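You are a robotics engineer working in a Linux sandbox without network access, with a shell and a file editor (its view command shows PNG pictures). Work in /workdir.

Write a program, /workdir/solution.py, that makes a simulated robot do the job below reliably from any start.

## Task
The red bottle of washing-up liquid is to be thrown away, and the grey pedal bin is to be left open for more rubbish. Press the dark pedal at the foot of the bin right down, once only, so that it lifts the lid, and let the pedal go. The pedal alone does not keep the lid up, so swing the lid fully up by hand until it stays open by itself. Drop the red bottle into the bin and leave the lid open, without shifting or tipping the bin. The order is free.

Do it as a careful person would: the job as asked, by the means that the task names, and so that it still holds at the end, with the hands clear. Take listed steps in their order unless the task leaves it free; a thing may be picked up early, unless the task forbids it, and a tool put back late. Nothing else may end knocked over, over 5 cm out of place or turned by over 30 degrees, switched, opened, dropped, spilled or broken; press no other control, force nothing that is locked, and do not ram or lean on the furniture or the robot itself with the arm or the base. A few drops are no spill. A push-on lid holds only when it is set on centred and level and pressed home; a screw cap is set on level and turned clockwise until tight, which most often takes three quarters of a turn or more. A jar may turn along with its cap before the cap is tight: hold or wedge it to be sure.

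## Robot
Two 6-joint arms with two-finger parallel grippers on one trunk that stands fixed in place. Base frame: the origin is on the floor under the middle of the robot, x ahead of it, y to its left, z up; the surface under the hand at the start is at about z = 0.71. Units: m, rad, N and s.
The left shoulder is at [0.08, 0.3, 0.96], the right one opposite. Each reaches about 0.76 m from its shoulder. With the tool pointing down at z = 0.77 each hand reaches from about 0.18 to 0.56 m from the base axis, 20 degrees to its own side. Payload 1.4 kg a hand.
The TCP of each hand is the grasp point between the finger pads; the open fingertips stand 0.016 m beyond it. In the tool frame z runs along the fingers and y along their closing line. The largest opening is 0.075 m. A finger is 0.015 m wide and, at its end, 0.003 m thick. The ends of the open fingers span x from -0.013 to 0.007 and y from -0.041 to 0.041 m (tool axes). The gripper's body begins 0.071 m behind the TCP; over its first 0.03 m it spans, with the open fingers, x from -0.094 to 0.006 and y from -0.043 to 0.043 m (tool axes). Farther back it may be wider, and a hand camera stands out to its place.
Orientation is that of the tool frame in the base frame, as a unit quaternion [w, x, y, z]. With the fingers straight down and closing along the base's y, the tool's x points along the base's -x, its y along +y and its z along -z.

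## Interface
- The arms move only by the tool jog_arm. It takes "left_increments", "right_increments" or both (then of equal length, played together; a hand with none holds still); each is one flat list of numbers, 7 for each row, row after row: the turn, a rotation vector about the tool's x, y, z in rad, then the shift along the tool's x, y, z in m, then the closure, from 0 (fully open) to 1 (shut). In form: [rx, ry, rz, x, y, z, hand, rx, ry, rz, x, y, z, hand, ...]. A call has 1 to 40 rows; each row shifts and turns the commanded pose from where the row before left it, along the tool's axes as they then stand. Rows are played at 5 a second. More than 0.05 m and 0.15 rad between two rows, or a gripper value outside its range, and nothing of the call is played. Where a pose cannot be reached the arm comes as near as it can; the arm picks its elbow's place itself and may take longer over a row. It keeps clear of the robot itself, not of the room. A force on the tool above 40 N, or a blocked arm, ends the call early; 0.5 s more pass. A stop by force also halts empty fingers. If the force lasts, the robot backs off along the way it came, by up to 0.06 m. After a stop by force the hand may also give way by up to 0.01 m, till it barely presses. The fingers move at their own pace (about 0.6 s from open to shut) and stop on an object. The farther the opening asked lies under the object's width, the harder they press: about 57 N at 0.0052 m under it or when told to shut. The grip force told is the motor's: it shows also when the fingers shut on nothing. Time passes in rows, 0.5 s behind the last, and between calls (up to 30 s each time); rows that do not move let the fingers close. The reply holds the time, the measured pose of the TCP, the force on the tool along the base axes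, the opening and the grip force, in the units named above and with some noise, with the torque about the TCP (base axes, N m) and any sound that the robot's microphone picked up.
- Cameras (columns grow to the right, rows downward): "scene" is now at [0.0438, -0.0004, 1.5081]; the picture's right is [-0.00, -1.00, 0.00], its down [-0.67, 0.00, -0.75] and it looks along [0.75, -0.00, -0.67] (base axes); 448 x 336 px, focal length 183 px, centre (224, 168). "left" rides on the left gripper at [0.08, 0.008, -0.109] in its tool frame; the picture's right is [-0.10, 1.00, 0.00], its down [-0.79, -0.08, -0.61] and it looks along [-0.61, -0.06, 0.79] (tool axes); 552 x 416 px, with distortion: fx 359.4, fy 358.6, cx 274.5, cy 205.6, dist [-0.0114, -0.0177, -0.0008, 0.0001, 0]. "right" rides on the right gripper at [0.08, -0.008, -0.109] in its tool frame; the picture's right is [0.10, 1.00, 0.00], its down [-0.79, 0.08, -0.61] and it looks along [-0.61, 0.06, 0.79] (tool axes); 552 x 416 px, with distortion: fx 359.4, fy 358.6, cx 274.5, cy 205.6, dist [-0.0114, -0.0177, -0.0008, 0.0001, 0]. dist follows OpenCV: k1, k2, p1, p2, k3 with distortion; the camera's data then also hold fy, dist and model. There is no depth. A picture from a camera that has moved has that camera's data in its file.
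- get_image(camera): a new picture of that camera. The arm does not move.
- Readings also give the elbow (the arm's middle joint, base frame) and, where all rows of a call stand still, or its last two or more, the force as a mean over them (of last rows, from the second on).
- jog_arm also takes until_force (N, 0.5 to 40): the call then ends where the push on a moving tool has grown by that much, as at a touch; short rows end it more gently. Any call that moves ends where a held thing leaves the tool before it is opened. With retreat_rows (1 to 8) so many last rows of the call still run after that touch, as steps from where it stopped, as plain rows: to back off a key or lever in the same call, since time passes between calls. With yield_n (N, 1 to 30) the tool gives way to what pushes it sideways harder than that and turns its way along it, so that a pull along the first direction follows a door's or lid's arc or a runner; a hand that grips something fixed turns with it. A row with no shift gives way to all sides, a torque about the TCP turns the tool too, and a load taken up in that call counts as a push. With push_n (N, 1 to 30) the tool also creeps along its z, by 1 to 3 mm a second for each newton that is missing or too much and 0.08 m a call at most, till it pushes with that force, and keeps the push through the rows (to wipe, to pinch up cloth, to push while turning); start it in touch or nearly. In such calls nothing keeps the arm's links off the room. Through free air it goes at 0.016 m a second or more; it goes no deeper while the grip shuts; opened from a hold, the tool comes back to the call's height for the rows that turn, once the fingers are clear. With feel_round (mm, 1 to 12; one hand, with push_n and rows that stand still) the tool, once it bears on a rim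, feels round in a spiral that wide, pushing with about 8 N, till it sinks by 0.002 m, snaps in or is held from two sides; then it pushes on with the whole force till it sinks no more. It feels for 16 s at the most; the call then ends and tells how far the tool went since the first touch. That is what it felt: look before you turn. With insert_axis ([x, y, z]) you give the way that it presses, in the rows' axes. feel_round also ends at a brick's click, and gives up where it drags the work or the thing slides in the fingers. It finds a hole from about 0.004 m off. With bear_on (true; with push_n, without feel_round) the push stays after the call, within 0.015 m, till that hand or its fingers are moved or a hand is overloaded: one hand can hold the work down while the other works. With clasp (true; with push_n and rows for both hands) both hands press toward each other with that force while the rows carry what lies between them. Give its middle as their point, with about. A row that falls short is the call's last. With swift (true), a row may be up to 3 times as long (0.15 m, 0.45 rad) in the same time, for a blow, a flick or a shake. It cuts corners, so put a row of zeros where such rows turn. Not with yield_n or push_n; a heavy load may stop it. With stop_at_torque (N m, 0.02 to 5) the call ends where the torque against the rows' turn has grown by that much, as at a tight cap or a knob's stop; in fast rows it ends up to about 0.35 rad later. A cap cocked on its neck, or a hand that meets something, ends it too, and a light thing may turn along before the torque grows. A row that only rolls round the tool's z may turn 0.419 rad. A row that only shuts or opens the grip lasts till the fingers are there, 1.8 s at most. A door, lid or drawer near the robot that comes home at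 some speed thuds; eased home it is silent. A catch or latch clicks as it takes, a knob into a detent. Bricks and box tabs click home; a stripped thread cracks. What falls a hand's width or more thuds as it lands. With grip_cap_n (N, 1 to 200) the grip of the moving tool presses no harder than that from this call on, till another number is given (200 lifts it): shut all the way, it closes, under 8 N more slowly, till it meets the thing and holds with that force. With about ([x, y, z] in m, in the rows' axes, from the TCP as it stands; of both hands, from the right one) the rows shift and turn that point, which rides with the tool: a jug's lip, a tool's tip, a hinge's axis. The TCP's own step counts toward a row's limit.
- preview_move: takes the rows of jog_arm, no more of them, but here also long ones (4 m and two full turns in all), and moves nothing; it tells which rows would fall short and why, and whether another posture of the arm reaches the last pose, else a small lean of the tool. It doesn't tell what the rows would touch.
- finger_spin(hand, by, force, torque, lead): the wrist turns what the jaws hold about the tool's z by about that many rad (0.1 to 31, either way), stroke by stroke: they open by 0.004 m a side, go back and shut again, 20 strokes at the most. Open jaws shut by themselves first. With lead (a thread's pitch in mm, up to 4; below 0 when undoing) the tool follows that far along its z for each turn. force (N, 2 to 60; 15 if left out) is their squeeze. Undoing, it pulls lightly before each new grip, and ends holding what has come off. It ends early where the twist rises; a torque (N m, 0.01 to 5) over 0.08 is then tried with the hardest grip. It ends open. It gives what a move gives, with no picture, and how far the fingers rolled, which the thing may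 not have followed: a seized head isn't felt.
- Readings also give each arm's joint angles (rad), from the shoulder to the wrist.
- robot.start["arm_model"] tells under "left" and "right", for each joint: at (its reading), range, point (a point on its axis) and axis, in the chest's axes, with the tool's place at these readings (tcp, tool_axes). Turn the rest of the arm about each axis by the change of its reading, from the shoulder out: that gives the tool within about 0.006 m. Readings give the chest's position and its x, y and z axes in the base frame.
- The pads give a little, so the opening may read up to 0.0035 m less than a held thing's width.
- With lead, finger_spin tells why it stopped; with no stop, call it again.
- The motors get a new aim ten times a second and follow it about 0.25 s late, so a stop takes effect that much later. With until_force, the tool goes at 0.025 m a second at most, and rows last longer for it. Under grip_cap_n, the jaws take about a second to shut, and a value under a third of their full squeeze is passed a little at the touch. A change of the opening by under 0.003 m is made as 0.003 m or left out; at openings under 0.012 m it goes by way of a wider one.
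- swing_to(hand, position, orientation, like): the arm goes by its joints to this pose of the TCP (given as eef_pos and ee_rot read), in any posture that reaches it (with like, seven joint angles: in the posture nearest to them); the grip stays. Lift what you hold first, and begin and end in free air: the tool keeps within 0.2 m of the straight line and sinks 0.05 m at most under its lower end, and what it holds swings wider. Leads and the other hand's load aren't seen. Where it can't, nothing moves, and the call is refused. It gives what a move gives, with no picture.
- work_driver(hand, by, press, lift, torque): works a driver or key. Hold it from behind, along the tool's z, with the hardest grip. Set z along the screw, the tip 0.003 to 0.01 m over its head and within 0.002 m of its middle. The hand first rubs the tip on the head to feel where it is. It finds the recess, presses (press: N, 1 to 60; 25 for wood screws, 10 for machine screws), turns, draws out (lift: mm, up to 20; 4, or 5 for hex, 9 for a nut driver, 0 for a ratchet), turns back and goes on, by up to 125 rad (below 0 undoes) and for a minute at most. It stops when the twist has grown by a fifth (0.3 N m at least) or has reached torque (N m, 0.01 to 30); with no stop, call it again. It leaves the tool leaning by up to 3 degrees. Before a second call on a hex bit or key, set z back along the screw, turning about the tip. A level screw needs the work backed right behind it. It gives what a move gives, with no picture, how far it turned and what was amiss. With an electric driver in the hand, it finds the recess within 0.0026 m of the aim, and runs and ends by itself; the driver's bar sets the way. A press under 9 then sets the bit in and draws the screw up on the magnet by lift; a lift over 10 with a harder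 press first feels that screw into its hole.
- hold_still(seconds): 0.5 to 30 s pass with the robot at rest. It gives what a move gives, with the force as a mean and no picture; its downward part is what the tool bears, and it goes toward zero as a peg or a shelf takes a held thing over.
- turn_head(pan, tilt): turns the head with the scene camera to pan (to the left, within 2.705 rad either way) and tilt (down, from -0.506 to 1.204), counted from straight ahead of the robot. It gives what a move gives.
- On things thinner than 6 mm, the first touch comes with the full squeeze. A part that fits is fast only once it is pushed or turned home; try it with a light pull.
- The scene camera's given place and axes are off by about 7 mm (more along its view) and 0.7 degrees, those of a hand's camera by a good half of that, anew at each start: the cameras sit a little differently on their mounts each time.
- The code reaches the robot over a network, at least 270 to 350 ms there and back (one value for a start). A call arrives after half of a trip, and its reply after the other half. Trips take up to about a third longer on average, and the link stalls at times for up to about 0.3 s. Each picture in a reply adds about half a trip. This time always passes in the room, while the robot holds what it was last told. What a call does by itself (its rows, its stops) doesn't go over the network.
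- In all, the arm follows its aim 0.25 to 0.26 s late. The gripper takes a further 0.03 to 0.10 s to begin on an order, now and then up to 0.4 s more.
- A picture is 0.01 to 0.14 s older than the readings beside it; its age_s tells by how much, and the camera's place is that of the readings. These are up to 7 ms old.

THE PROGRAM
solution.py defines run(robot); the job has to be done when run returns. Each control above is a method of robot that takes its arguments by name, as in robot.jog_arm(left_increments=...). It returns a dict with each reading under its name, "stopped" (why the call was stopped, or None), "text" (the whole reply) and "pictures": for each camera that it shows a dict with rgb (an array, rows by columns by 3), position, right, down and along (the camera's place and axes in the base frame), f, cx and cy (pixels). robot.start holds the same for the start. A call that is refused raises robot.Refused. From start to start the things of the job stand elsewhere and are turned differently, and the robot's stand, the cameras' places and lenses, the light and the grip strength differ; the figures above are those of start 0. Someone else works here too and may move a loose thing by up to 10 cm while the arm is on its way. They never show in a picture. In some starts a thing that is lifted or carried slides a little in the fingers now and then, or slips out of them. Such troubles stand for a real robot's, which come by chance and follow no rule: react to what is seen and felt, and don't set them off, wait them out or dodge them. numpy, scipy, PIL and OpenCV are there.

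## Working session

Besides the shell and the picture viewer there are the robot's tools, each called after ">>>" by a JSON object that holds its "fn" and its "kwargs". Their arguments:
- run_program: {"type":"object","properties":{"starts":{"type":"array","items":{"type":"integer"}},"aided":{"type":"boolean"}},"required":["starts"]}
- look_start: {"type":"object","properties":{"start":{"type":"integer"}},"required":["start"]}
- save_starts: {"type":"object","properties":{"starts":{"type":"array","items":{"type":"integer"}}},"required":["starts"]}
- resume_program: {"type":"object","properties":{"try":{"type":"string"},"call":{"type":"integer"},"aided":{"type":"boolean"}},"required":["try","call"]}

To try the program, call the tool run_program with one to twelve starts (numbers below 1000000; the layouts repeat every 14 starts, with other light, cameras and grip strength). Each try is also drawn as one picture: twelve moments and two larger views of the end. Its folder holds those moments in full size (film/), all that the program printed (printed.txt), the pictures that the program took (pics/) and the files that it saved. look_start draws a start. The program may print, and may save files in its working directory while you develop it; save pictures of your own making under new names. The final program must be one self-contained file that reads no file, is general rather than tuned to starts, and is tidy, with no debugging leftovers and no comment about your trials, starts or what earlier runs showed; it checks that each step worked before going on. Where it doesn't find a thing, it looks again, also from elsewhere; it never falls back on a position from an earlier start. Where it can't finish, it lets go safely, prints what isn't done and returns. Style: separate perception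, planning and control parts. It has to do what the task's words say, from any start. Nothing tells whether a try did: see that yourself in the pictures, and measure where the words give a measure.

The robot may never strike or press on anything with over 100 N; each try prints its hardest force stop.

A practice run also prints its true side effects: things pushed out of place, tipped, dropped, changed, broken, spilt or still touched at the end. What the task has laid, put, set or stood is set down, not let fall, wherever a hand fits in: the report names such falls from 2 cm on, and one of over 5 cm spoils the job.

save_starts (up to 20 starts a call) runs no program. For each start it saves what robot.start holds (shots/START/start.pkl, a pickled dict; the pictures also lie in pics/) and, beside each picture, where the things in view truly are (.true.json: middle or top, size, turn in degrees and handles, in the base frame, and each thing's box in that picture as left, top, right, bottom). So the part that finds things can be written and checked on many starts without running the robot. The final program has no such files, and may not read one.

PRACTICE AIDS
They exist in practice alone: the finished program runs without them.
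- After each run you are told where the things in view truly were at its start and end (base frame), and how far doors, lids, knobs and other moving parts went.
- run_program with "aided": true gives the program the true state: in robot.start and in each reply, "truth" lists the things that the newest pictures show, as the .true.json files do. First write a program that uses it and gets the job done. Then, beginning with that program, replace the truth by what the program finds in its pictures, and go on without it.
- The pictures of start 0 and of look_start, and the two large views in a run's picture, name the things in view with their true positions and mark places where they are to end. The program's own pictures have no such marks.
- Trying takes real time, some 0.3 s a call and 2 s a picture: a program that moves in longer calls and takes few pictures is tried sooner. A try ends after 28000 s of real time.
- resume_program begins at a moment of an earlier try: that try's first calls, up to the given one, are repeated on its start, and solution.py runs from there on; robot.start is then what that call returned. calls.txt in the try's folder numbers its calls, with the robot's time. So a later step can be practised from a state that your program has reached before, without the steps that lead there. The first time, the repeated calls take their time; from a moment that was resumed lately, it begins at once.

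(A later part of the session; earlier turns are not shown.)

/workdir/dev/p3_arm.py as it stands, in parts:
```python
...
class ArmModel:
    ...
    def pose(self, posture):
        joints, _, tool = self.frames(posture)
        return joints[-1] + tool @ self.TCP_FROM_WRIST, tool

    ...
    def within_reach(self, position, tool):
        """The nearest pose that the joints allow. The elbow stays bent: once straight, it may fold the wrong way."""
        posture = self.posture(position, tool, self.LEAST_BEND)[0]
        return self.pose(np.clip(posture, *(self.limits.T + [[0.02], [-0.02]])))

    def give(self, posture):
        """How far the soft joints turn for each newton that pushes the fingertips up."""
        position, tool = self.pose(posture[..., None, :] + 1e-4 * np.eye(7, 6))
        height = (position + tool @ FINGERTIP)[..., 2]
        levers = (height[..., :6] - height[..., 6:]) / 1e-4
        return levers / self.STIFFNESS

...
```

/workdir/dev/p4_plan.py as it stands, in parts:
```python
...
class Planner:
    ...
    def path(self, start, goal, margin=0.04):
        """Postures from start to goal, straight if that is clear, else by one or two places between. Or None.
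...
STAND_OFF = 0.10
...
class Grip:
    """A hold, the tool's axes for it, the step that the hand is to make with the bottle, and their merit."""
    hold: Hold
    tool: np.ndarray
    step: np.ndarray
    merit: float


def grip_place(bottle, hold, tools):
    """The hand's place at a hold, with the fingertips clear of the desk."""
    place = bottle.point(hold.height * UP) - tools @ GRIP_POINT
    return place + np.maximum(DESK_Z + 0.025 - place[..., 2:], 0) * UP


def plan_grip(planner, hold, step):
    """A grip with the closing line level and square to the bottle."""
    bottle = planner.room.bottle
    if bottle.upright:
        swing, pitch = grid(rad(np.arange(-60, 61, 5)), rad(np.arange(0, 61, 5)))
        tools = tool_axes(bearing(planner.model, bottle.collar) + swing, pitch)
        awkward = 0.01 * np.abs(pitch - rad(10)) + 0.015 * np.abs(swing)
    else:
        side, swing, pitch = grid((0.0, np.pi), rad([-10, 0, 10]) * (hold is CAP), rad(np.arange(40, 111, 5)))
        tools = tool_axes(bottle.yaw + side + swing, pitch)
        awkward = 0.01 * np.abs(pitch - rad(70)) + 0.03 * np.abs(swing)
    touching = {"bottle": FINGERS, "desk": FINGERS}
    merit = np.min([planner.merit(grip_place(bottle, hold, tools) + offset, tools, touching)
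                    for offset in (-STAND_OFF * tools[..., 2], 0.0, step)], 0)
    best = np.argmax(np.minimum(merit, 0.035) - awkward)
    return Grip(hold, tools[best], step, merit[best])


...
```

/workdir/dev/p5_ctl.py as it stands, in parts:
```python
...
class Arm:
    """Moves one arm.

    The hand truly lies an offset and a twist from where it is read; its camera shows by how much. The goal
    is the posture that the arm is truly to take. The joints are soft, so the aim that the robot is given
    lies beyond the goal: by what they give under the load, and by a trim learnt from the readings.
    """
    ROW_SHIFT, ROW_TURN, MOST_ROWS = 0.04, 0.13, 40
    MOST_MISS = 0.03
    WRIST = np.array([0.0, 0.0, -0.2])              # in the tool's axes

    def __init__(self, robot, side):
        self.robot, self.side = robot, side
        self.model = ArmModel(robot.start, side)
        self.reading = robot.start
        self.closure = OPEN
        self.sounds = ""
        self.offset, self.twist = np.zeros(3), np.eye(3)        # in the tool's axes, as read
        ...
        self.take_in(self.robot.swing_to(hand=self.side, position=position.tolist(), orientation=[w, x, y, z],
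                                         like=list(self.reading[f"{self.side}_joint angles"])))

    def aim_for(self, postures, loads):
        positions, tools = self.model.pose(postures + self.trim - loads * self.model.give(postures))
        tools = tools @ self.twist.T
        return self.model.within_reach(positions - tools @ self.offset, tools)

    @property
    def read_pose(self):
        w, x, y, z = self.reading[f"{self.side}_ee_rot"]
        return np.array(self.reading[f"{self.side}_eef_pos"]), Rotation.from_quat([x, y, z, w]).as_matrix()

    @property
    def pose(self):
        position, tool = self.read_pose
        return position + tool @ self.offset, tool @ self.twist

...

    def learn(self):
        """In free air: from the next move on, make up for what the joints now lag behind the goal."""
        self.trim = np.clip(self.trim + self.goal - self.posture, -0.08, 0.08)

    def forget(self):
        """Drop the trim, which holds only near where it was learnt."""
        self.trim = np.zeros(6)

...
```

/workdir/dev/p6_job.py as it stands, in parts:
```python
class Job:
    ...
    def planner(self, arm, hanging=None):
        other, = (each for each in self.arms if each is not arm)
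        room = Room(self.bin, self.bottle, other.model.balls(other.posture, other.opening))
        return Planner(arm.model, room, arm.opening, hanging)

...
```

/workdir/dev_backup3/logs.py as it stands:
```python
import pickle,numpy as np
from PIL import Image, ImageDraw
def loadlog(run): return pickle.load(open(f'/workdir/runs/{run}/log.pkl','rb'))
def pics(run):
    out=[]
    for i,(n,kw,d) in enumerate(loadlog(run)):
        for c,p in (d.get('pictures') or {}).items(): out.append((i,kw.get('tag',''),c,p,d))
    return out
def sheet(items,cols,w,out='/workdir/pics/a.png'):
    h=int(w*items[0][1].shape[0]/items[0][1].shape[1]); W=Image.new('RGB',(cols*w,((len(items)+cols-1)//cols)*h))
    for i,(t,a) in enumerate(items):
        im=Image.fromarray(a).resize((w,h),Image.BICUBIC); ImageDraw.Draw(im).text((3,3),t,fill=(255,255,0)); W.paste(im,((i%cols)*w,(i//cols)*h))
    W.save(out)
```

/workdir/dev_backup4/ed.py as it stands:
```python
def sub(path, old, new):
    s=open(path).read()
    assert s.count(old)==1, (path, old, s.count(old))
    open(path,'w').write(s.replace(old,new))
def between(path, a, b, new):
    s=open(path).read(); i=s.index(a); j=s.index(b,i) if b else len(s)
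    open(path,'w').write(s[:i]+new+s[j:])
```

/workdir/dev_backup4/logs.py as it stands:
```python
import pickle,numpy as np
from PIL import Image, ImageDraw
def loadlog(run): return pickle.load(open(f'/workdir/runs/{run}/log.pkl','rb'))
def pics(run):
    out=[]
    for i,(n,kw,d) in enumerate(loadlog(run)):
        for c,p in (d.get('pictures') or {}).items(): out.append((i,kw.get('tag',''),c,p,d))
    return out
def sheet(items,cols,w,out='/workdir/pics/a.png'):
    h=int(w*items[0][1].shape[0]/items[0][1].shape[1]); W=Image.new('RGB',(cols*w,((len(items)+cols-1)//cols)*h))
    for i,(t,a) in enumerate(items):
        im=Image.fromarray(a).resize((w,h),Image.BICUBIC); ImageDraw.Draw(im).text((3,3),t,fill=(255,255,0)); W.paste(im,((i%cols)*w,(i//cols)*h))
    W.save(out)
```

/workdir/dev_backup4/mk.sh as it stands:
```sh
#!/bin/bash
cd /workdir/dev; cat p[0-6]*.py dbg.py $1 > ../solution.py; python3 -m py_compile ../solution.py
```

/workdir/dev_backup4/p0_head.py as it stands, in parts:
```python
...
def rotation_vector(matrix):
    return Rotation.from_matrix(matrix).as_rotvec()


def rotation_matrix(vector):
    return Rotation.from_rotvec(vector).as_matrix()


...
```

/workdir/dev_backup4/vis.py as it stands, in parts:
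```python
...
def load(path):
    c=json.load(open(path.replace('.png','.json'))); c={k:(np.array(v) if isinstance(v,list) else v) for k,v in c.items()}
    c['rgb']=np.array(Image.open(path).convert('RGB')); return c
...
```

```bash
cd /workdir; cat > /tmp/e.py <<'EOF'
import sys; sys.path.insert(0,'/workdir/dev')
from ed import *
A,P,C,J=('/workdir/dev/'+n for n in('p3_arm.py','p4_plan.py','p5_ctl.py','p6_job.py'))
between(C,'    def aim_for(','    @property\n    def read_pose','''    def plain_aim(self, postures, loads):
        """The aim without the trim, and whether or not it is within reach."""
        positions, tools = self.model.pose(postures - loads * self.model.give(postures))
        tools = tools @ self.twist.T
        return positions - tools @ self.offset, tools

    def aim_for(self, postures, loads):
        positions, tools = self.plain_aim(postures, loads)
        return self.model.within_reach(positions + self.trim[:3], rotation_matrix(self.trim[3:]) @ tools)

''')
between(C,'    def learn(self):','    def forget(','''    def learn(self):
        """In free air: from the next move on, make up for what the hand now lags behind its aim."""
        position, tool = self.plain_aim(self.posture, self.load)
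        lag = np.append(self.aim[0] - position, rotation_vector(self.aim[1] @ tool.T))
        self.trim = np.clip(lag, -self.MOST_TRIM, self.MOST_TRIM)

''')
sub(C,'''    MOST_MISS = 0.03
''','''    MOST_MISS = 0.05
    MOST_TRIM = np.repeat([0.05, 0.15], 3)          # a shift and a turn, in the base's axes
''')
EOF
python3 /tmp/e.py; dev/sb.sh 025_start92 | awk '$1>=150' | grep -vE "lift_|bring_|carry_" | head -50
```

```text
152 travel l 351.9 493,188,1294 miss -62,30,-318 off -26,-2,5 L-6.2 F 3,-2,-2 w 28 | ('516,198,1229', 18) 
153 travel l 357.6 437,220,989 miss -6,-1,-13 off -19,-5,17 L-6.2 F 6,-1,-4 w 28 | ('417,234,911', 15) 
157 let_go l 367.5 420,226,895 miss 10,-7,11 off -18,-5,19 L0.0 F 1,0,2 w 75 | ('382,245,825', 7) 
158 let_go l 369.3 420,226,895 miss 10,-7,11 off -18,-5,19 L0.0 F 0,0,2 w 75 | ('382,245,825', 7) 
159 back_off l 373.1 351,243,1010 miss 3,-5,8 off -17,-6,19 L0.0 F 1,2,-2 w 75 | ('367,249,823', 1) 
 160 bottle [ 0.357 0.247 0.912 64.952 0.916] 35 [0.44 0.85 0.8 0.74] [-0. -0. -6.9 -0.3 0.3 -0. ]
161 travel l 378.2 265,334,982 miss 5,-4,-2 off 3,-9,24 L0.0 F -3,-2,-2 w 75 | ('367,249,823', 1) 
162 withdraw l 379.3 269,330,981 miss 1,0,-1 off 3,-8,25 L0.0 F -2,-1,0 w 75 | ('367,249,823', 1) 
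 163 bottle [ 0.356 0.247 0.912 62.781 0.981] 38 [0.64 0.87 0.83 0.73] [-0. -0. -6.9 -0.3 0.3 -0. ]
164 grip_bottle l 382.9 269,330,981 miss 1,0,-1 off 3,-8,25 L0.0 F -1,-2,0 w 75 | ('367,249,823', 1) 
165 travel l 385.3 266,279,956 miss 2,-16,-10 off -13,-7,22 L0.0 F 1,1,2 w 75 | ('367,249,823', 1) 
 166 cap [ 0.356 0.245 0.912 73.787 0.821] 78 [0.75 0.76 0.8 ] [-33.9 -9.8 -7.4 -1.7 -7.4 2.5]
167 grip_bottle l 388.9 308,255,937 miss 0,-2,-2 off -15,-8,7 L0.0 F 0,1,2 w 75 | ('367,249,823', 1) 
 168 cap [ 0.355 0.245 0.912 73.86 1.201] 67 [0.7 0.84 0.72] [-32. -8.2 1.3 -1.4 -5.5 2.4]
169 grip_bottle l 392.1 332,250,918 miss 0,0,1 off -19,-5,16 L0.0 F 0,1,3 w 75 | ('367,249,823', 1) 
 170 cap [ 0.361 0.243 0.912 79.098 0.976] 84 [0.73 0.84 0.71] [-33.4 -7. -7.8 -2.5 -8.4 2.4]
171 grip_bottle l 395.5 357,242,896 miss 6,0,5 off -14,-6,17 L0.0 F -4,1,-2 w 75 | ('367,249,823', 1) 
 172 cap [ 0.36 0.244 0.912 71.892 0.977] 101 [0.8 0.72 0.67] [-34.8 -6.3 -7. -2.3 -8.3 2.6]
173 grip_bottle l 398.6 364,242,903 miss -3,2,-2 off -15,-5,16 L0.0 F -3,2,-1 w 75 | ('367,249,823', 1) 
174 grip_bottle l 400.1 365,242,903 miss -3,2,-2 off -15,-5,16 L0.0 F -3,2,0 w 29 | ('367,248,823', 1) 
177 travel l 412.4 377,180,1321 miss 5,-5,-9 off -22,1,3 L-6.2 F -2,2,-13 w 29 | ('404,173,1261', 24) 
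 178 bin [ 0.542 -0.102 -0.095] 191 [0.89 0.82 0.81 0.81 0.56] [-0. -0. -7.2 -0.3 0.3 -0. ]
186 travel l 433.5 429,97,1295 miss -67,147,-319 off -22,4,3 L-6.2 F 3,-1,-1 w 29 | ('434,97,1228', 8) 
187 travel l 439.6 369,243,992 miss -8,1,-16 off -16,-5,15 L-6.2 F 3,-1,-4 w 29 | ('337,259,920', 24) 
191 let_go l 449.1 350,251,891 miss 12,-7,15 off -14,-5,16 L0.0 F 1,-1,0 w 75 | ('421,235,750', 92) 
192 let_go l 450.9 349,251,891 miss 12,-7,15 off -14,-5,16 L0.0 F 0,-1,1 w 75 | ('416,236,749', 90) 
193 back_off l 454.8 286,264,1014 miss 2,-2,6 off -14,-6,17 L0.0 F 0,0,-4 w 75 | ('416,236,749', 90) 
 194 bottle [ 0.498 0.214 0.735 342.878 89.731] 29 [0.64 0.45 0.69 0.57] [-0. 0. -6.8 -0.3 0.3 -0. ]
195 travel l 460.0 266,334,979 miss 4,-4,1 off 2,-8,21 L0.0 F -3,-1,-3 w 75 | ('416,236,749', 90) 
196 withdraw l 461.0 270,331,979 miss 0,-1,1 off 2,-7,21 L0.0 F 2,0,1 w 75 | ('416,236,749', 90) 
 197 bottle [ 0.504 0.214 0.735 343.152 89.723] 30 [0.62 0.54 0.67 0.56] [-0. -0. -6.7 -0.3 0.3 -0. ]
198 grip_bottle l 463.5 270,331,979 miss 0,-1,1 off 2,-7,21 L0.0 F 2,1,-1 w 75 | ('416,236,749', 90) 
199 travel l 466.9 464,225,832 miss 1,0,-4 off -3,-7,21 L0.0 F 3,1,1 w 75 | ('363,300,735', 90) 
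 200 cap [ 0.502 0.242 0.735 340.387 89.535] -1 [0.02 0.06 0.44 0. ] [-31.7 -11. 27.7 -4.5 -9.7 2.5]
201 let_go l 469.9 465,225,832 miss 1,0,-4 off -3,-7,21 L0.0 F -1,1,1 w 75 | ('363,301,735', 90) 
202 let_go l 471.7 465,225,832 miss 1,0,-4 off -3,-7,21 L0.0 F -1,1,1 w 75 | ('363,301,735', 90) 
203 back_off l 475.8 444,230,980 miss 1,1,9 off -2,-7,21 L0.0 F 0,0,-2 w 75 | ('363,301,735', 90) 
 204 bottle [ 0.442 0.28 0.735 347.453 90.249] 43 [0.59 0.62 0.83 0.69] [-0. -0. -7. -0.3 0.3 -0. ]
205 travel l 479.6 271,329,980 miss -1,1,0 off 1,-7,21 L0.0 F 5,0,3 w 75 | ('363,301,735', 90) 
206 withdraw l 480.6 270,329,980 miss 0,1,0 off 1,-7,21 L0.0 F 1,0,1 w 75 | ('363,301,735', 90) 
 207 bottle [ 0.442 0.279 0.735 347.25 90.239] 41 [0.58 0.6 0.85 0.7 ] [-0. -0. -7. -0.3 0.3 -0. ]
208 grip_bottle l 483.0 270,329,980 miss 0,1,0 off 1,-7,21 L0.0 F 0,0,-1 w 75 | ('363,301,735', 90) 
209 travel l 485.7 400,291,830 miss 3,-2,-3 off -2,-7,21 L0.0 F -4,0,1 w 75 | ('363,301,735', 90) 
 210 cap [ 0.437 0.273 0.735 350.203 90.226] 65 [0.32 0.46 0.81 0. ] [-30.8 -3.8 -2.1 -1.5 -6.1 1.6]
211 grip_bottle l 489.3 422,275,793 miss 0,2,0 off -10,-8,1 L0.0 F -4,1,1 w 75 | ('363,301,735', 90) 
 212 cap [ 0.438 0.274 0.735 349.727 90.079] 54 [0.24 0.25 0.85 0. ] [-29.5 -2.3 -0.4 -1.5 -5.8 0.8]
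213 let_go l 492.5 423,275,793 miss 0,2,0 off -10,-8,1 L0.0 F -4,0,1 w 75 | ('363,301,735', 90) 
214 let_go l 494.3 423,275,793 miss 0,2,0 off -10,-8,1 L0.0 F -3,0,2 w 75 | ('363,301,735', 90) 
215 back_off l 498.4 401,279,944 miss 1,1,7 off -9,-8,1 L0.0 F 0,1,-3 w 75 | ('363,301,735', 90) 
 216 bottle [ 0.442 0.28 0.735 347.436 90.236] 43 [0.6 0.61 0.83 0.7 ] [-0. -0. -7. -0.3 0.3 -0. ]
```

```bash
cd /workdir; cat dev/p1_shapes.py; sed -n '150,270p' dev/p2_see.py
```

```text
# ------------------------------------------------------------------ shapes

DESK_Z = 0.71

BIN_RADIUS = 0.125
RIM_Z = DESK_Z + 0.345
HINGE = np.array([0.125, 0.0, DESK_Z + 0.349])          # in the bin's axes
LID_RADIUS = 0.126
LID_THICKNESS = 0.032
LID_BY_PEDAL = rad(68)                                  # as far as the pedal lifts the lid
LID_OPEN = rad(94)
PEDAL_MIDDLE = np.array([-0.151, 0.0, DESK_Z + 0.043])  # of its top, in the bin's axes
PEDAL_TRAVEL = 0.028

COLLAR_MIDDLE = 0.202                                   # over the bottle's foot
COLLAR_WIDTH = 0.031
BOTTLE_THICKNESS = 0.05


@dataclass(frozen=True)
class Bin:
    """The bin's place. Its own x runs from the pedal to the hinge."""
    x: float
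    y: float
    yaw: float
    lid: float

    @property
    def axes(self):
        return turn_about(2, self.yaw)

    @property
    def lid_axes(self):
        return self.axes @ turn_about(1, self.lid)

    def point(self, local):
        return np.asarray(local) @ self.axes.T + [self.x, self.y, 0.0]

    def lid_point(self, local):
        """A point given from the hinge, in the axes of the shut lid."""
        return np.asarray(local) @ self.lid_axes.T + self.point(HINGE)


@dataclass(frozen=True)
class Bottle:
    """The bottle's place: the middle of its collar, where its flat side faces, and how far it is tipped that way."""
    x: float
    y: float
    z: float
    yaw: float
    tilt: float

    @classmethod
    def on_desk(cls, x, y, yaw, tilt):
        return cls(x, y, DESK_Z + COLLAR_MIDDLE * np.cos(tilt) + BOTTLE_THICKNESS / 2 * np.sin(tilt), yaw, tilt)

    @property
    def collar(self):
        return np.array([self.x, self.y, self.z])

    @property
    def axes(self):
        return turn_about(2, self.yaw) @ turn_about(1, self.tilt)

    @property
    def upright(self):
        return abs(self.tilt) < rad(30)

    def point(self, local):
        """A point given from the middle of the bottle's foot."""
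        return (np.asarray(local) - COLLAR_MIDDLE * UP) @ self.axes.T + self.collar


def rings(*profile):
    """Points on level circles about the z axis, each given as (radius, height); a pair of radii gives an oval."""
    around = turn_about(2, np.linspace(0, 2 * np.pi, 40, endpoint=False))[:, :2, 0]
    return np.vstack([np.column_stack([around * radius, np.full(40, height)]) for radius, height in profile])


def slab(x, y, z, rounding):
    """Points on a box with rounded upright edges that spans the ranges x, -y to y, and z."""
    corners = product((x[0] + rounding, x[1] - rounding), (rounding - y, y - rounding), z)
    return np.vstack([rings((rounding, 0.0))[::5] + corner for corner in corners])


# The convex parts whose outlines the cameras see.
PEDAL = slab((-0.024, 0.024), 0.046, (-0.009, 0.0), 0.012) + PEDAL_MIDDLE
LID = rings((LID_RADIUS, 0.001), (LID_RADIUS, 0.0055), (0.112, 0.018), (0.06, 0.03)) - [0.123, 0.0, 0.0]
TAB = slab((-0.2675, -0.245), 0.0345, (0.001, 0.008), 0.004)
RIM = rings((0.123, RIM_Z - 0.011), (0.123, RIM_Z))
WALL = rings(*[(0.122, DESK_Z + height) for height in (0.02, 0.07, 0.12, 0.334)])
FOOT = rings((BIN_RADIUS, DESK_Z), (BIN_RADIUS, DESK_Z + 0.02))

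NOZZLE = rings((0.0098, 0.209), (0.0098, 0.222), (0.0077, 0.225))
COLLAR = rings((COLLAR_WIDTH / 2, 0.195), (COLLAR_WIDTH / 2, 0.209))
SHOULDER = rings((0.0113, 0.1945), ((0.0162, 0.0194), 0.175), ((0.022, 0.032), 0.15), ((0.025, 0.039), 0.125),
                 ((0.021, 0.033), 0.085))
BELLY = rings(((0.021, 0.033), 0.085), ((0.025, 0.04), 0.02), ((0.022, 0.037), 0.0))
BOTTLE = (NOZZLE, COLLAR, SHOULDER, BELLY)


    rough = [(match(state, 3.0)[2] - 0.5).sum() for state in states]
    return max(map(refine, states[np.argsort(rough)[-tries:]]), key=lambda fit: fit.score)


def bin_parts(*figures):
    bin_ = Bin(*figures)
    return [bin_.point(PEDAL), bin_.lid_point(LID), bin_.lid_point(TAB), *map(bin_.point, (RIM, WALL, FOOT))]


def find_bin(view, yaw, lid):
    """Search the desk in the head's view. Gives the bin and the camera's error, or None."""
    core = rings(*[(0.1, DESK_Z + height) for height in (0.05, 0.15, 0.25, 0.34)])[::4]
    places = grid(np.arange(0.3, 0.9, 0.01), np.arange(-0.5, 0.5, 0.01)).T
    places = [(x, y) for x, y in places if view.share(view.grey, core + [x, y, 0.0]) > 0.8]
    if not places:
        return None
    x, y = fit_shape(view, lambda x, y: bin_parts(x, y, yaw, lid)[1:], (0.5, 0.0), (0.5, 0.5), places).figures
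    turns = [(x, y, yaw + turn) for turn in rad(np.arange(-80, 81, 8))]
    fit = fit_shape(view, lambda *place: bin_parts(*place, lid), (x, y, yaw), (0.05, 0.05, 2.0), turns, len(turns))
    note('bin', fit)
    pedal, lid_seen, _, _, wall, _ = fit.matched
    return (Bin(*fit.figures, lid), fit.error) if pedal > 0.42 and lid_seen > 0.6 and wall > 0.6 else None


def find_bin_again(view, bin_):
    """Find the bin near its last place, also where an arm hides a part of it. Gives it, or None."""
    steps = np.arange(-0.12, 0.121, 0.01)
    last = astuple(bin_)[:3]
    trials = grid(steps, steps, [0.0]).T + last
    fit = fit_shape(view, lambda *place: bin_parts(*place, bin_.lid)[1:], last, (0.05, 0.05, rad(5)), trials)
    note('bin', fit)
    return Bin(*fit.figures, bin_.lid) if fit.matched[0] > 0.35 else None


def find_lid(view, bin_):
    """How far the lid stands open in the head's view, or None."""
    def shape(*figures):
        return bin_parts(*figures)[1:]

    trials = [astuple(replace(bin_, lid=angle)) for angle in rad(np.arange(0, 101, 2))]
    fit = fit_shape(view, shape, astuple(bin_), (0.001, 0.001, rad(1), 2.0), trials, tries=4)
    note('lid', fit)
    return fit.figures[3] if fit.matched[0] > 0.35 else None


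def find_pedal(view, bin_):
    """Find the pedal in a hand's view. Gives the hand's error, or None."""
    def shape(*place):
        return [Bin(*place, 0.0).point(part) for part in (PEDAL, WALL, FOOT)]

    fit = fit_shape(view, shape, astuple(bin_)[:3], (0.001, 0.001, rad(1)), tries=10)
    note('pedal', fit)
    pedal, wall, _ = fit.matched
    return fit.error if pedal > 0.35 and wall > 0.4 else None


def fit_bottle(view, parts, guess, place_spread, yaw_spread, trials=None):
    """Fit these parts of the bottle, listed from the top down. The fit's shares are in that order, too."""
    way = 1 if (view.position - guess.collar) @ guess.axes[:, 2] > 0 else -1

    def shape(*figures):
        return [Bottle(*figures).point(part) for part in parts[::way]]

    spread = (place_spread, place_spread, 0.001, yaw_spread, rad(1))
    fit = fit_shape(view, shape, astuple(guess), spread, trials and list(map(astuple, trials)), tries=10)
    return replace(fit, matched=fit.matched[::way])


def bottle_trials(view, pixel, tilt):
    """Places for a bottle with this tilt that put its red shoulder near a pixel."""
    shoulder = view.point_at(pixel, Bottle.on_desk(0.0, 0.0, 0.0, tilt).point(0.135 * UP)[2])
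    if tilt == 0:
        steps = product(np.arange(-0.05, 0.051, 0.01), np.arange(-0.05, 0.051, 0.01), rad(np.arange(0, 180, 45)))
    else:
        steps = product(np.arange(0.03, 0.14, 0.01), (-0.01, 0.0, 0.01), rad(np.arange(0, 360, 10)))
    trials = [Bottle.on_desk(*(shoulder + turn_about(2, yaw) @ (along, across, 0.0))[:2], yaw, tilt)
              for along, across, yaw in steps]
    red_core = rings((0.008, 0.12), (0.008, 0.135), (0.008, 0.15))[::10]
    return [bottle for bottle in trials if view.share(view.scarlet, bottle.point(red_core)) > 0.6]


def find_bottle(view, bin_):
    """Search a view for the bottle, standing or lying on the desk, not in the bin. Gives it, or None."""
    opening = cv2.convexHull(np.rint(view.project(bin_.point(RIM), view.error)).astype(np.int32))
    blobs, count = ndimage.label(cv2.fillConvexPoly(view.scarlet.astype(np.uint8), opening, 0))
    sizes = np.bincount(blobs.ravel())
    largest = sorted(range(1, count + 1), key=lambda blob: -sizes[blob])[:3]

    fits = []
    for blob, tilt in product(largest, (0.0, np.pi / 2)):
        trials = bottle_trials(view, np.array(ndimage.center_of_mass(blobs == blob))[::-1], tilt)
        if trials:
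            fits.append(fit_bottle(view, BOTTLE, trials[len(trials) // 2], 0.1, 3.0, trials))
    best = max(fits, key=lambda fit: fit.score, default=None)
    note('bottle', best)
    if best is None or best.score < 15:
        return None
    _, collar, shoulder, belly = best.matched
    return Bottle(*best.figures) if shoulder > 0.45 and (collar > 0.45 or belly > 0.65) else None


def find_bottle_near(view, bottle):
    """Find the bottle in a hand's near view: the top of a standing one, the whole of a fallen one.

    Gives the bottle and the hand's error, or None.
    """
    if bottle.upright:
        fit = fit_bottle(view, BOTTLE[:3], bottle, 0.015, rad(20))
        seen = fit.matched.min() > 0.45 and fit.matched.mean() > 0.62
    else:
        fit = fit_bottle(view, BOTTLE, bottle, 0.015, rad(4))
        seen = fit.matched[2] > 0.45 and fit.matched[[0, 1, 3]].max() > 0.45
    note('cap', fit)
    return (Bottle(*fit.figures), fit.error) if seen else None
```

```bash
cd /workdir; sed -n '1,150p' dev/p2_see.py; python3 - <<'EOF'
import sys; sys.path.insert(0,'/workdir/dev')
from logs import *
P={i:(t,c,p) for i,t,c,p,d in pics('025_start92')}
Q={i:(t,c,p) for i,t,c,p,d in pics('025_start87')}
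sheet([(f'92:{i}',P[i][2]['rgb']) for i in (207,210,212)]+[(f'87:{i}',Q[i][2]['rgb']) for i in (84,105,108)],3,520)
EOF
```

```text
# -------------------------------------------------------------- perception

class View:
    """One picture, with its camera and its edges.

    The camera is not quite where it is said to be. Its error is a shift and a turn about a pivot: the
    camera itself on the head, the wrist on a hand. It is expected within doubt of the given error.
    """
    TURN_COST = 6.0     # what an edge's wrong direction counts as, in grains for each radian

    def __init__(self, picture, error=None, wrist=None):
        self.position = np.array(picture["position"])
        self.axes = np.array([picture[name] for name in ("right", "down", "along")])
        self.focal = np.array([picture["f"], picture.get("fy", picture["f"])])
        self.centre = np.array([picture["cx"], picture["cy"]]) - 0.5
        self.size = picture["rgb"].shape[1::-1]
        self.error = np.zeros(6) if error is None else error
        if wrist is None:
            self.pivot, self.grain = self.position, 1.0
            self.doubt = np.repeat([0.006, rad(0.35)], 3) * (1.0 if error is None else 0.15)
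        else:
            self.pivot, self.grain, self.doubt = wrist, 2.0, np.repeat([0.008, rad(2.5)], 3)

        lens = np.vstack([np.column_stack([np.diag(self.focal), self.centre]), UP])
        maps = cv2.initUndistortRectifyMap(lens, np.array(picture.get("dist", np.zeros(5))), None, lens,
                                           self.size, cv2.CV_32FC1)
        self.rgb = cv2.remap(picture["rgb"].astype(np.float32), *maps, cv2.INTER_LINEAR,
                             borderMode=cv2.BORDER_REPLICATE)
        red, green, blue = np.log(np.moveaxis(self.rgb, -1, 0) + 8)
        redness, blueness = (ndimage.gaussian_filter(channel - green, 0.6 * self.grain) for channel in (red, blue))
        self.grey = np.hypot(redness, blueness) < 0.22
        self.scarlet = (redness > 0.8) & (blueness < 0) & (blueness > -0.5 * redness)

        # An outline round a grey thing runs where the redness rises outwards; other edges must be stronger.
        bright = find_edges(0.3 * red + 0.5 * green + 0.2 * blue, 0.7 * self.grain, 0.2)
        coloured = find_edges(red - green, 1.2 * self.grain, 0.07)
        self.edges = np.vstack([bright, bright * [1, 1, -1, -1, 1], coloured, coloured * [1, 1, -1, -1, 3]])
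        self.tree = cKDTree(self.keys(self.edges[:, :2], self.edges[:, 2:4], self.edges[:, 4]))

    def keys(self, pixels, normals, faintness):
        return np.column_stack([pixels / self.grain, self.TURN_COST * normals, faintness])

    def nearest_edges(self, pixels, normals, reach):
        """For each outline point, the edge that suits it best, and how well (0 to 1)."""
        keys = self.keys(pixels, normals, np.zeros(len(pixels)))
        misfit, index = self.tree.query(keys, distance_upper_bound=3 * reach)
        return self.edges[np.minimum(index, len(self.edges) - 1), :2], np.exp(-0.5 * (misfit / reach) ** 2)

    def project(self, points, error):
        moved = (points - self.pivot - error[:3]) @ rotation_matrix(error[3:]) + self.pivot
        local = (moved - self.position) @ self.axes.T
        return self.centre + self.focal * local[..., :2] / np.maximum(local[..., 2:], 0.02)

    def shows(self, pixels):
        return np.all((pixels > 2) & (pixels < np.subtract(self.size, 3)), -1)

    def share(self, mask, points):
        """The share of the points that show within a mask."""
        pixels = self.project(points, self.error)
        columns, rows = np.rint(pixels[self.shows(pixels)]).astype(int).T
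        return mask[rows, columns].sum() / len(points)

    def point_at(self, pixel, z):
        """About where the ray through a pixel meets a level plane."""
        ray = rotation_matrix(self.error[3:]) @ (np.append((pixel - self.centre) / self.focal, 1.0) @ self.axes)
        return self.position + ray * (z - self.position[2]) / ray[2]


def find_edges(channel, blur, clear_step):
    """Rows (x, y, uphill x, uphill y, faintness) for the edges of a channel; a clear step has faintness 1."""
    dx, dy = (ndimage.gaussian_filter(channel, blur, order) for order in ((0, 1), (1, 0)))
    step = np.hypot(dx, dy) * blur * np.sqrt(2 * np.pi)
    rows, columns = np.nonzero(step > clear_step / 4)
    pixels, normals = np.column_stack([columns, rows]), unit(np.column_stack([dx[rows, columns], dy[rows, columns]]))
    before, here, after = (ndimage.map_coordinates(step, (pixels + way * normals).T[::-1], order=1, mode="nearest")
                           for way in (-1, 0, 1))
    offset = 0.5 * (after - before) / np.maximum(2 * here - before - after, 1e-9)
    edges = np.column_stack([pixels + offset[:, None] * normals, normals, clear_step / here])
    return edges[here > np.maximum(before, after)]


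class Outline:
    """Evenly spaced points on what a view shows of the outlines of convex parts, given nearest first."""

    def __init__(self, view, parts, error):
        corners = view.project(np.vstack(parts), error)
        pieces, nearer, first = [], [], 0
        for number, part in enumerate(parts):
            hull = cv2.convexHull(corners[first:first + len(part)].astype(np.float32), returnPoints=False)[:, 0]
            ends = first + np.append(hull, hull[0])
            first += len(part)
            sides = np.diff(corners[ends], axis=0)
            outward = unit(sides + 1e-9)[:, ::-1] * [1, -1]
            marks = np.append(0.0, np.cumsum(length(sides)))
            side, share = np.divmod(np.interp(np.arange(0, marks[-1], 2 * view.grain), marks, range(len(ends))), 1)
            side = side.astype(int)
            pixels = corners[ends[side]] + share[:, None] * sides[side]
            seen = view.shows(pixels)
            for normals, levels in nearer:
                seen &= (pixels @ normals.T - levels).max(-1) > view.grain
            nearer.append((outward, (corners[ends[:-1]] * outward).sum(-1)))
            pieces.append([item[seen] for item in (ends[side], ends[side + 1], share, pixels, outward[side],
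                                                   np.full(len(side), number))])
        self.start, self.end, self.share, self.pixels, self.normals, self.part = map(np.concatenate, zip(*pieces))

    def moved(self, corners):
        return corners[self.start] + self.share[:, None] * (corners[self.end] - corners[self.start])


@dataclass(frozen=True)
class Fit:
    """A shape's figures and the camera's error that lay its outline on a view's edges, and how well."""
    figures: np.ndarray
    error: np.ndarray
    score: float
    matched: np.ndarray     # for each part, the share of its outline that lies on edges


def fit_shape(view, shape, guess, spread, trials=None, tries=6):
    """Fit shape(*figures), a list of convex parts, to a view.

    The figures are expected within spread of guess. The fit begins from the best few of the trial
    figures; without any, figures and camera errors are drawn from what is expected.
    """
    expected, spread = np.append(guess, view.error), np.append(spread, view.doubt)
    if trials is None:
        states = expected + spread * np.random.default_rng(0).normal(size=(1500, len(spread)))
    else:
        states = np.array([np.append(figures, view.error) for figures in trials])

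    def match(state, reach):
        outline = Outline(view, shape(*state[:-6]), state[-6:])
        return outline, *view.nearest_edges(outline.pixels, outline.normals, reach)

    def refine(state):
        for reach in (5.0, 4.0, 3.0, 3.0, 2.0, 2.0, 1.5, 1.5, 1.5):
            outline, edges, weights = match(state, reach)
            nudged = [outline.moved(view.project(np.vstack(shape(*other[:-6])), other[-6:]))
                      for other in state + 1e-3 * np.diag(spread)]
            slopes = ((nudged - outline.pixels) * outline.normals).sum(-1) / 1e-3 / view.grain
            misses = ((edges - outline.pixels) * outline.normals).sum(-1) / view.grain
            weighted = 2 * slopes * weights / reach ** 2
            state = state + spread * np.linalg.solve(weighted @ slopes.T + np.eye(len(state)),
                                                     weighted @ misses - (state - expected) / spread)
        outline, _, weights = match(state, 1.5)
        sums, counts = (np.bincount(outline.part, each, len(shape(*guess))) for each in (weights, None))
        score = (weights - 0.2).sum() - 0.5 * np.sum(((state - expected) / spread) ** 2)
        return Fit(state[:-6], state[-6:], score, sums / np.maximum(counts, 5))

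    rough = [(match(state, 3.0)[2] - 0.5).sum() for state in states]
```

View /workdir/pics/a.png

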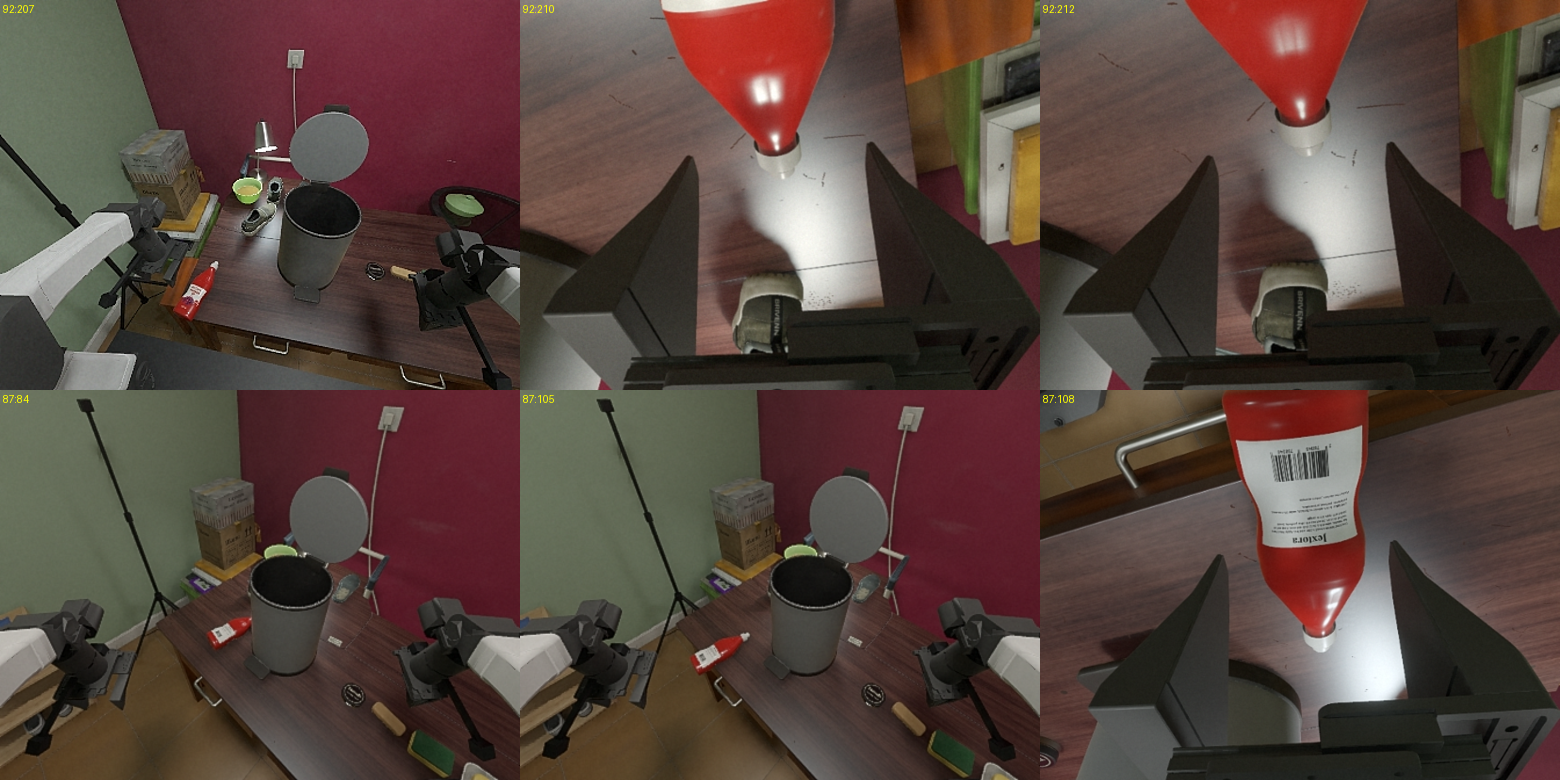

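```bash
cd /workdir; cat dev/t_cover.py; sed -n 1,25p dev/t_plan.py; cat dev/lib0.py | head -20; python3 - <<'EOF'
import json,glob,numpy as np
np.set_printoptions(precision=3,suppress=True)
for s in range(14):
    f=glob.glob(f'/workdir/shots/{s}/**/*scene*.true.json',recursive=True)[0]; T=json.load(open(f)); T=T if isinstance(T,list) else T.get('things',T)
    g={t['name']:t for t in T}; b=g['pedal bin']; c=np.array(b['centre'][:2]); a=np.radians(b['yaw']+90); R=np.array([[np.cos(a),-np.sin(a)],[np.sin(a),np.cos(a)]])
    print(s,c,b['yaw']+90,{n[:9]:((np.array(g[n]['centre'][:2])-c)@R).round(2).tolist() for n in g if n in('washing-up liquid','left desk drawer','right trainer','left trainer')})
EOF
```

```text
import sys,pickle,os; sys.path.insert(0,'/workdir'); os.chdir('/tmp')
from solution import *
start=pickle.load(open('/workdir/runs/018_start57/log.pkl','rb'))[0][2]
M={s:ArmModel(start,s) for s in('left','right')}
rest={s:M[s].posture(*rest_pose(M[s]))[0] for s in M}
def planner(s,b,w,op=0.0,hang=None):
    o='left' if s=='right' else 'right'
    return Planner(M[s],Room(b,w,M[o].balls(rest[o],0.0)),op,hang)
stands={'A':(0.55,-0.1,0),'B':(0.5,-0.15,0),'C':(0.601,-0.106,-45),'D':(0.601,-0.177,-45),'E':(0.6,-0.05,0)}
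for name in sys.argv[1]:
    x,y,yaw=stands[name]; b=Bin(x,y,rad(yaw),LID_OPEN); print(name)
    for dx in (0.08,0.04,0.0,-0.04,-0.08,-0.12,-0.16,-0.2):
        row=''
        for dy in (0.44,0.40,0.36,0.32,0.28,0.24,0.2,0.17):
            p=b.point([dx,dy,0]); w=Bottle.on_desk(p[0],p[1],0.0,0.0); c='.'
            for s in ('left','right'):
                if not plan_drop(planner(s,b,w),w.collar): continue
                g=plan_lift(planner(s,b,w,0.075))
                if g.merit>0.012:
                    goal,sp=M[s].posture(grip_place(w,g.hold,g.tool)+g.tool@(0.015,0,-0.1),g.tool)
                    ok=sp>0 and planner(s,b,w,0.075).path(rest[s],goal) is not None
                    up=M[s].posture(grip_place(w,g.hold,g.tool)+g.step,g.tool)[0]
                    be=M[s].posture(*plan_drop(planner(s,b,None),w.collar)[0])[0]
                    ok2=planner(s,b,None,0.03,CARRIED).path(up,be) is not None
                    c=s[0].upper() if ok and ok2 else 'p' if not ok else 'q'; break
            row+=c+' '
        print(f'{dx:6.2f}',row,flush=True)
import sys,pickle,json,time; sys.path.insert(0,'dev')
exec(''.join(open(f'dev/{f}.py').read() for f in('p0_head','p1_shapes','p3_arm','p4_plan')))
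from lib0 import quat_to_mat
np.set_printoptions(precision=3,suppress=True,linewidth=200)
def hpr(R):
    h=np.arctan2(R[1,2],R[0,2]); p=-np.arcsin(R[2,2]); L=tool_axes(h,p).T@R
    return np.degrees([h,p,np.arctan2(L[1,0],L[0,0])]).round()
def layout(s):
    st=pickle.load(open(f'shots/{s}/start.pkl','rb')); T={t['name']:t for t in json.load(open(f'shots/{s}/pics/000_scene.true.json'))['things']}
    b=Bin(*T['pedal bin']['centre'][:2],rad(T['pedal bin']['yaw']+90),0.0); w=T['washing-up liquid']
    return st,b,Bottle(*w['centre'][:2],STANDING_Z,rad(w['yaw']+90),0.0)
if __name__=='__main__':
  for s in range(14):
    st,b,bo=layout(s)
    M={k:ArmModel(st,k) for k in('left','right')}
    far=(np.array([[0,0,5.]]),np.array([0.]))
    P=Planner(M['left'],Room(b,bo,far),0.0); R,m=plan_press(P)
    lk=[round(float(P.merit((b.point(PRESS_POINT)-R@FINGERTIP-k*R[:,2])[None],R[None])[0]),3) for k in (0.07,0.09,0.12)]
    P=Planner(M['left'],Room(replace(b,lid=LID_OPEN),bo,far),0.075); G,g=plan_grip(P)
    D=plan_drop(Planner(M['left'],Room(replace(b,lid=LID_OPEN),None,far),0.03),bo.collar)
    print(s,bo.collar[:2],'press',hpr(R),round(m,3),lk,'grip',hpr(G),round(g,3),'drop',*[f'{p}{hpr(T)[1]}' for p,T in D],round(float(M['left'].posture(*D[1])[1]),2))
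import numpy as np, pickle, time, os
from scipy.spatial.transform import Rotation as Rot

def quat_to_mat(q):
    return Rot.from_quat([q[1],q[2],q[3],q[0]]).as_matrix()
def mat_to_quat(R):
    x,y,z,w=Rot.from_matrix(R).as_quat(); return [float(w),float(x),float(y),float(z)]
def rotm(v): return Rot.from_rotvec(v).as_matrix()
def rotv(R): return Rot.from_matrix(R).as_rotvec()
def tool_R(heading,pitch,roll=0.0):
    """pitch: 0 level, pi/2 straight down"""
    R0=np.array([[0,0,1.],[0,1,0],[-1,0,0]])
    return rotm([0,0,heading])@rotm([0,pitch,0])@R0@rotm([0,0,roll])
def axrot(a,t):
    K=np.array([[0,-a[2],a[1]],[a[2],0,-a[0]],[-a[1],a[0],0]])
    return np.eye(3)+np.sin(t)*K+(1-np.cos(t))*K@K
class Kin:
    def __init__(s,start,hand):
        m=start['arm_model'][hand]; c=np.array(start['chest position'])
        s.idx=[0,1,3,4,5,6]
0 [ 0.55 -0.1 ] 0.0 {'washing-u': [-0.03, 0.27], 'left desk': [-0.14, 0.11], 'right tra': [0.21, 0.24]}
1 [ 0.55 -0.1 ] 0.0 {'washing-u': [-0.09, 0.33], 'left desk': [-0.14, 0.11], 'right tra': [0.21, 0.24]}
2 [ 0.5  -0.15] 0.0 {'washing-u': [-0.06, 0.22], 'left desk': [-0.14, 0.11], 'right tra': [0.21, 0.24]}
3 [ 0.601 -0.106] -45.0 {'washing-u': [-0.11, 0.33], 'left desk': [-0.14, 0.11]}
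4 [ 0.55 -0.1 ] 0.0 {'washing-u': [-0.08, 0.25], 'left desk': [-0.14, 0.11], 'right tra': [0.21, 0.24]}
5 [ 0.55 -0.1 ] 0.0 {'washing-u': [-0.03, 0.2], 'left desk': [-0.14, 0.11], 'right tra': [0.21, 0.24]}
6 [ 0.601 -0.177] -45.0 {'washing-u': [-0.07, 0.21], 'left desk': [-0.14, 0.11]}
7 [ 0.55 -0.1 ] 0.0 {'washing-u': [-0.04, 0.26], 'left desk': [-0.14, 0.11], 'right tra': [0.21, 0.24]}
8 [ 0.55 -0.1 ] 0.0 {'washing-u': [-0.02, 0.29], 'left desk': [-0.14, 0.11], 'right tra': [0.21, 0.24]}
9 [ 0.55 -0.1 ] 0.0 {'washing-u': [-0.11, 0.31], 'left desk': [-0.14, 0.11], 'right tra': [0.21, 0.24]}
10 [ 0.55 -0.1 ] 0.0 {'washing-u': [-0.08, 0.31], 'left desk': [-0.14, 0.11], 'right tra': [0.21, 0.24]}
11 [ 0.54  -0.095] -9.0 {'washing-u': [-0.07, 0.28], 'left desk': [-0.1, 0.14], 'right tra': [0.22, 0.32]}
12 [ 0.55 -0.1 ] 0.0 {'washing-u': [-0.04, 0.33], 'left desk': [-0.14, 0.11], 'right tra': [0.21, 0.24]}
13 [ 0.55 -0.1 ] 0.0 {'washing-u': [-0.12, 0.34], 'left desk': [-0.14, 0.11]}
```

```bash
cd /workdir; cat > /tmp/e.py <<'EOF'
import sys; sys.path.insert(0,'/workdir/dev')
from ed import *
A,P,C,J,S,H=('/workdir/dev/'+n for n in('p3_arm.py','p4_plan.py','p5_ctl.py','p6_job.py','p2_see.py','p1_shapes.py'))
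sub(S,'''        seen = fit.matched.min() > 0.45 and fit.matched.mean() > 0.62
''','''        seen = fit.matched[2] > 0.45 and fit.matched.mean() > 0.6
''')
sub(S,'''        seen = fit.matched[2] > 0.45 and fit.matched[[0, 1, 3]].max() > 0.45
''','''        seen = fit.matched[2] > 0.45 and fit.matched[2] + fit.matched[[0, 1, 3]].max() > 0.95
''')
sub(P,'''    """A hold, the tool's axes for it, the step that the hand is to make with the bottle, and their merit."""
    hold: Hold
    tool: np.ndarray
    step: np.ndarray
''','''    """A hold, the tool's axes for it, the step and turn that the hand is to make with the bottle, and their merit."""
    hold: Hold
    tool: np.ndarray
    step: np.ndarray
    turn: np.ndarray
''')
sub(P,'def plan_grip(planner, hold, step):','def plan_grip(planner, hold, step, turn=np.eye(3)):')
sub(P,'''    merit = np.min([planner.merit(grip_place(bottle, hold, tools) + offset, tools, touching)
                    for offset in (-STAND_OFF * tools[..., 2], 0.0, step)], 0)
    best = np.argmax(np.minimum(merit, 0.035) - awkward)
    return Grip(hold, tools[best], step, merit[best])
''','''    merit = np.min([planner.merit(grip_place(bottle, hold, tools) + offset, axes, touching)
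                    for offset, axes in ((-STAND_OFF * tools[..., 2], tools), (0.0, tools))], 0)
    moved = replace(planner, room=replace(planner.room, bottle=bottle.moved(hold.height, step, turn)))
    merit = np.minimum(merit, moved.merit(grip_place(bottle, hold, tools) + step, turn @ tools, touching))
    best = np.argmax(np.minimum(merit, 0.035) - awkward)
    return Grip(hold, tools[best], step, turn, merit[best])
''')
EOF
echo; grep -n "plan_grip\|Grip(" dev/p*.py
```

```text
dev/p4_plan.py:208:def plan_grip(planner, hold, step):
dev/p4_plan.py:223:    return Grip(hold, tools[best], step, merit[best])
dev/p4_plan.py:230:        return plan_grip(planner, NECK, 0.075 * UP)
dev/p4_plan.py:232:    return plan_grip(planner, CAP, (DESK_Z + 0.275 - bottle.z) * UP + 0.06 * inward)
dev/p4_plan.py:245:        grip = plan_grip(planner, WAIST, step)
```

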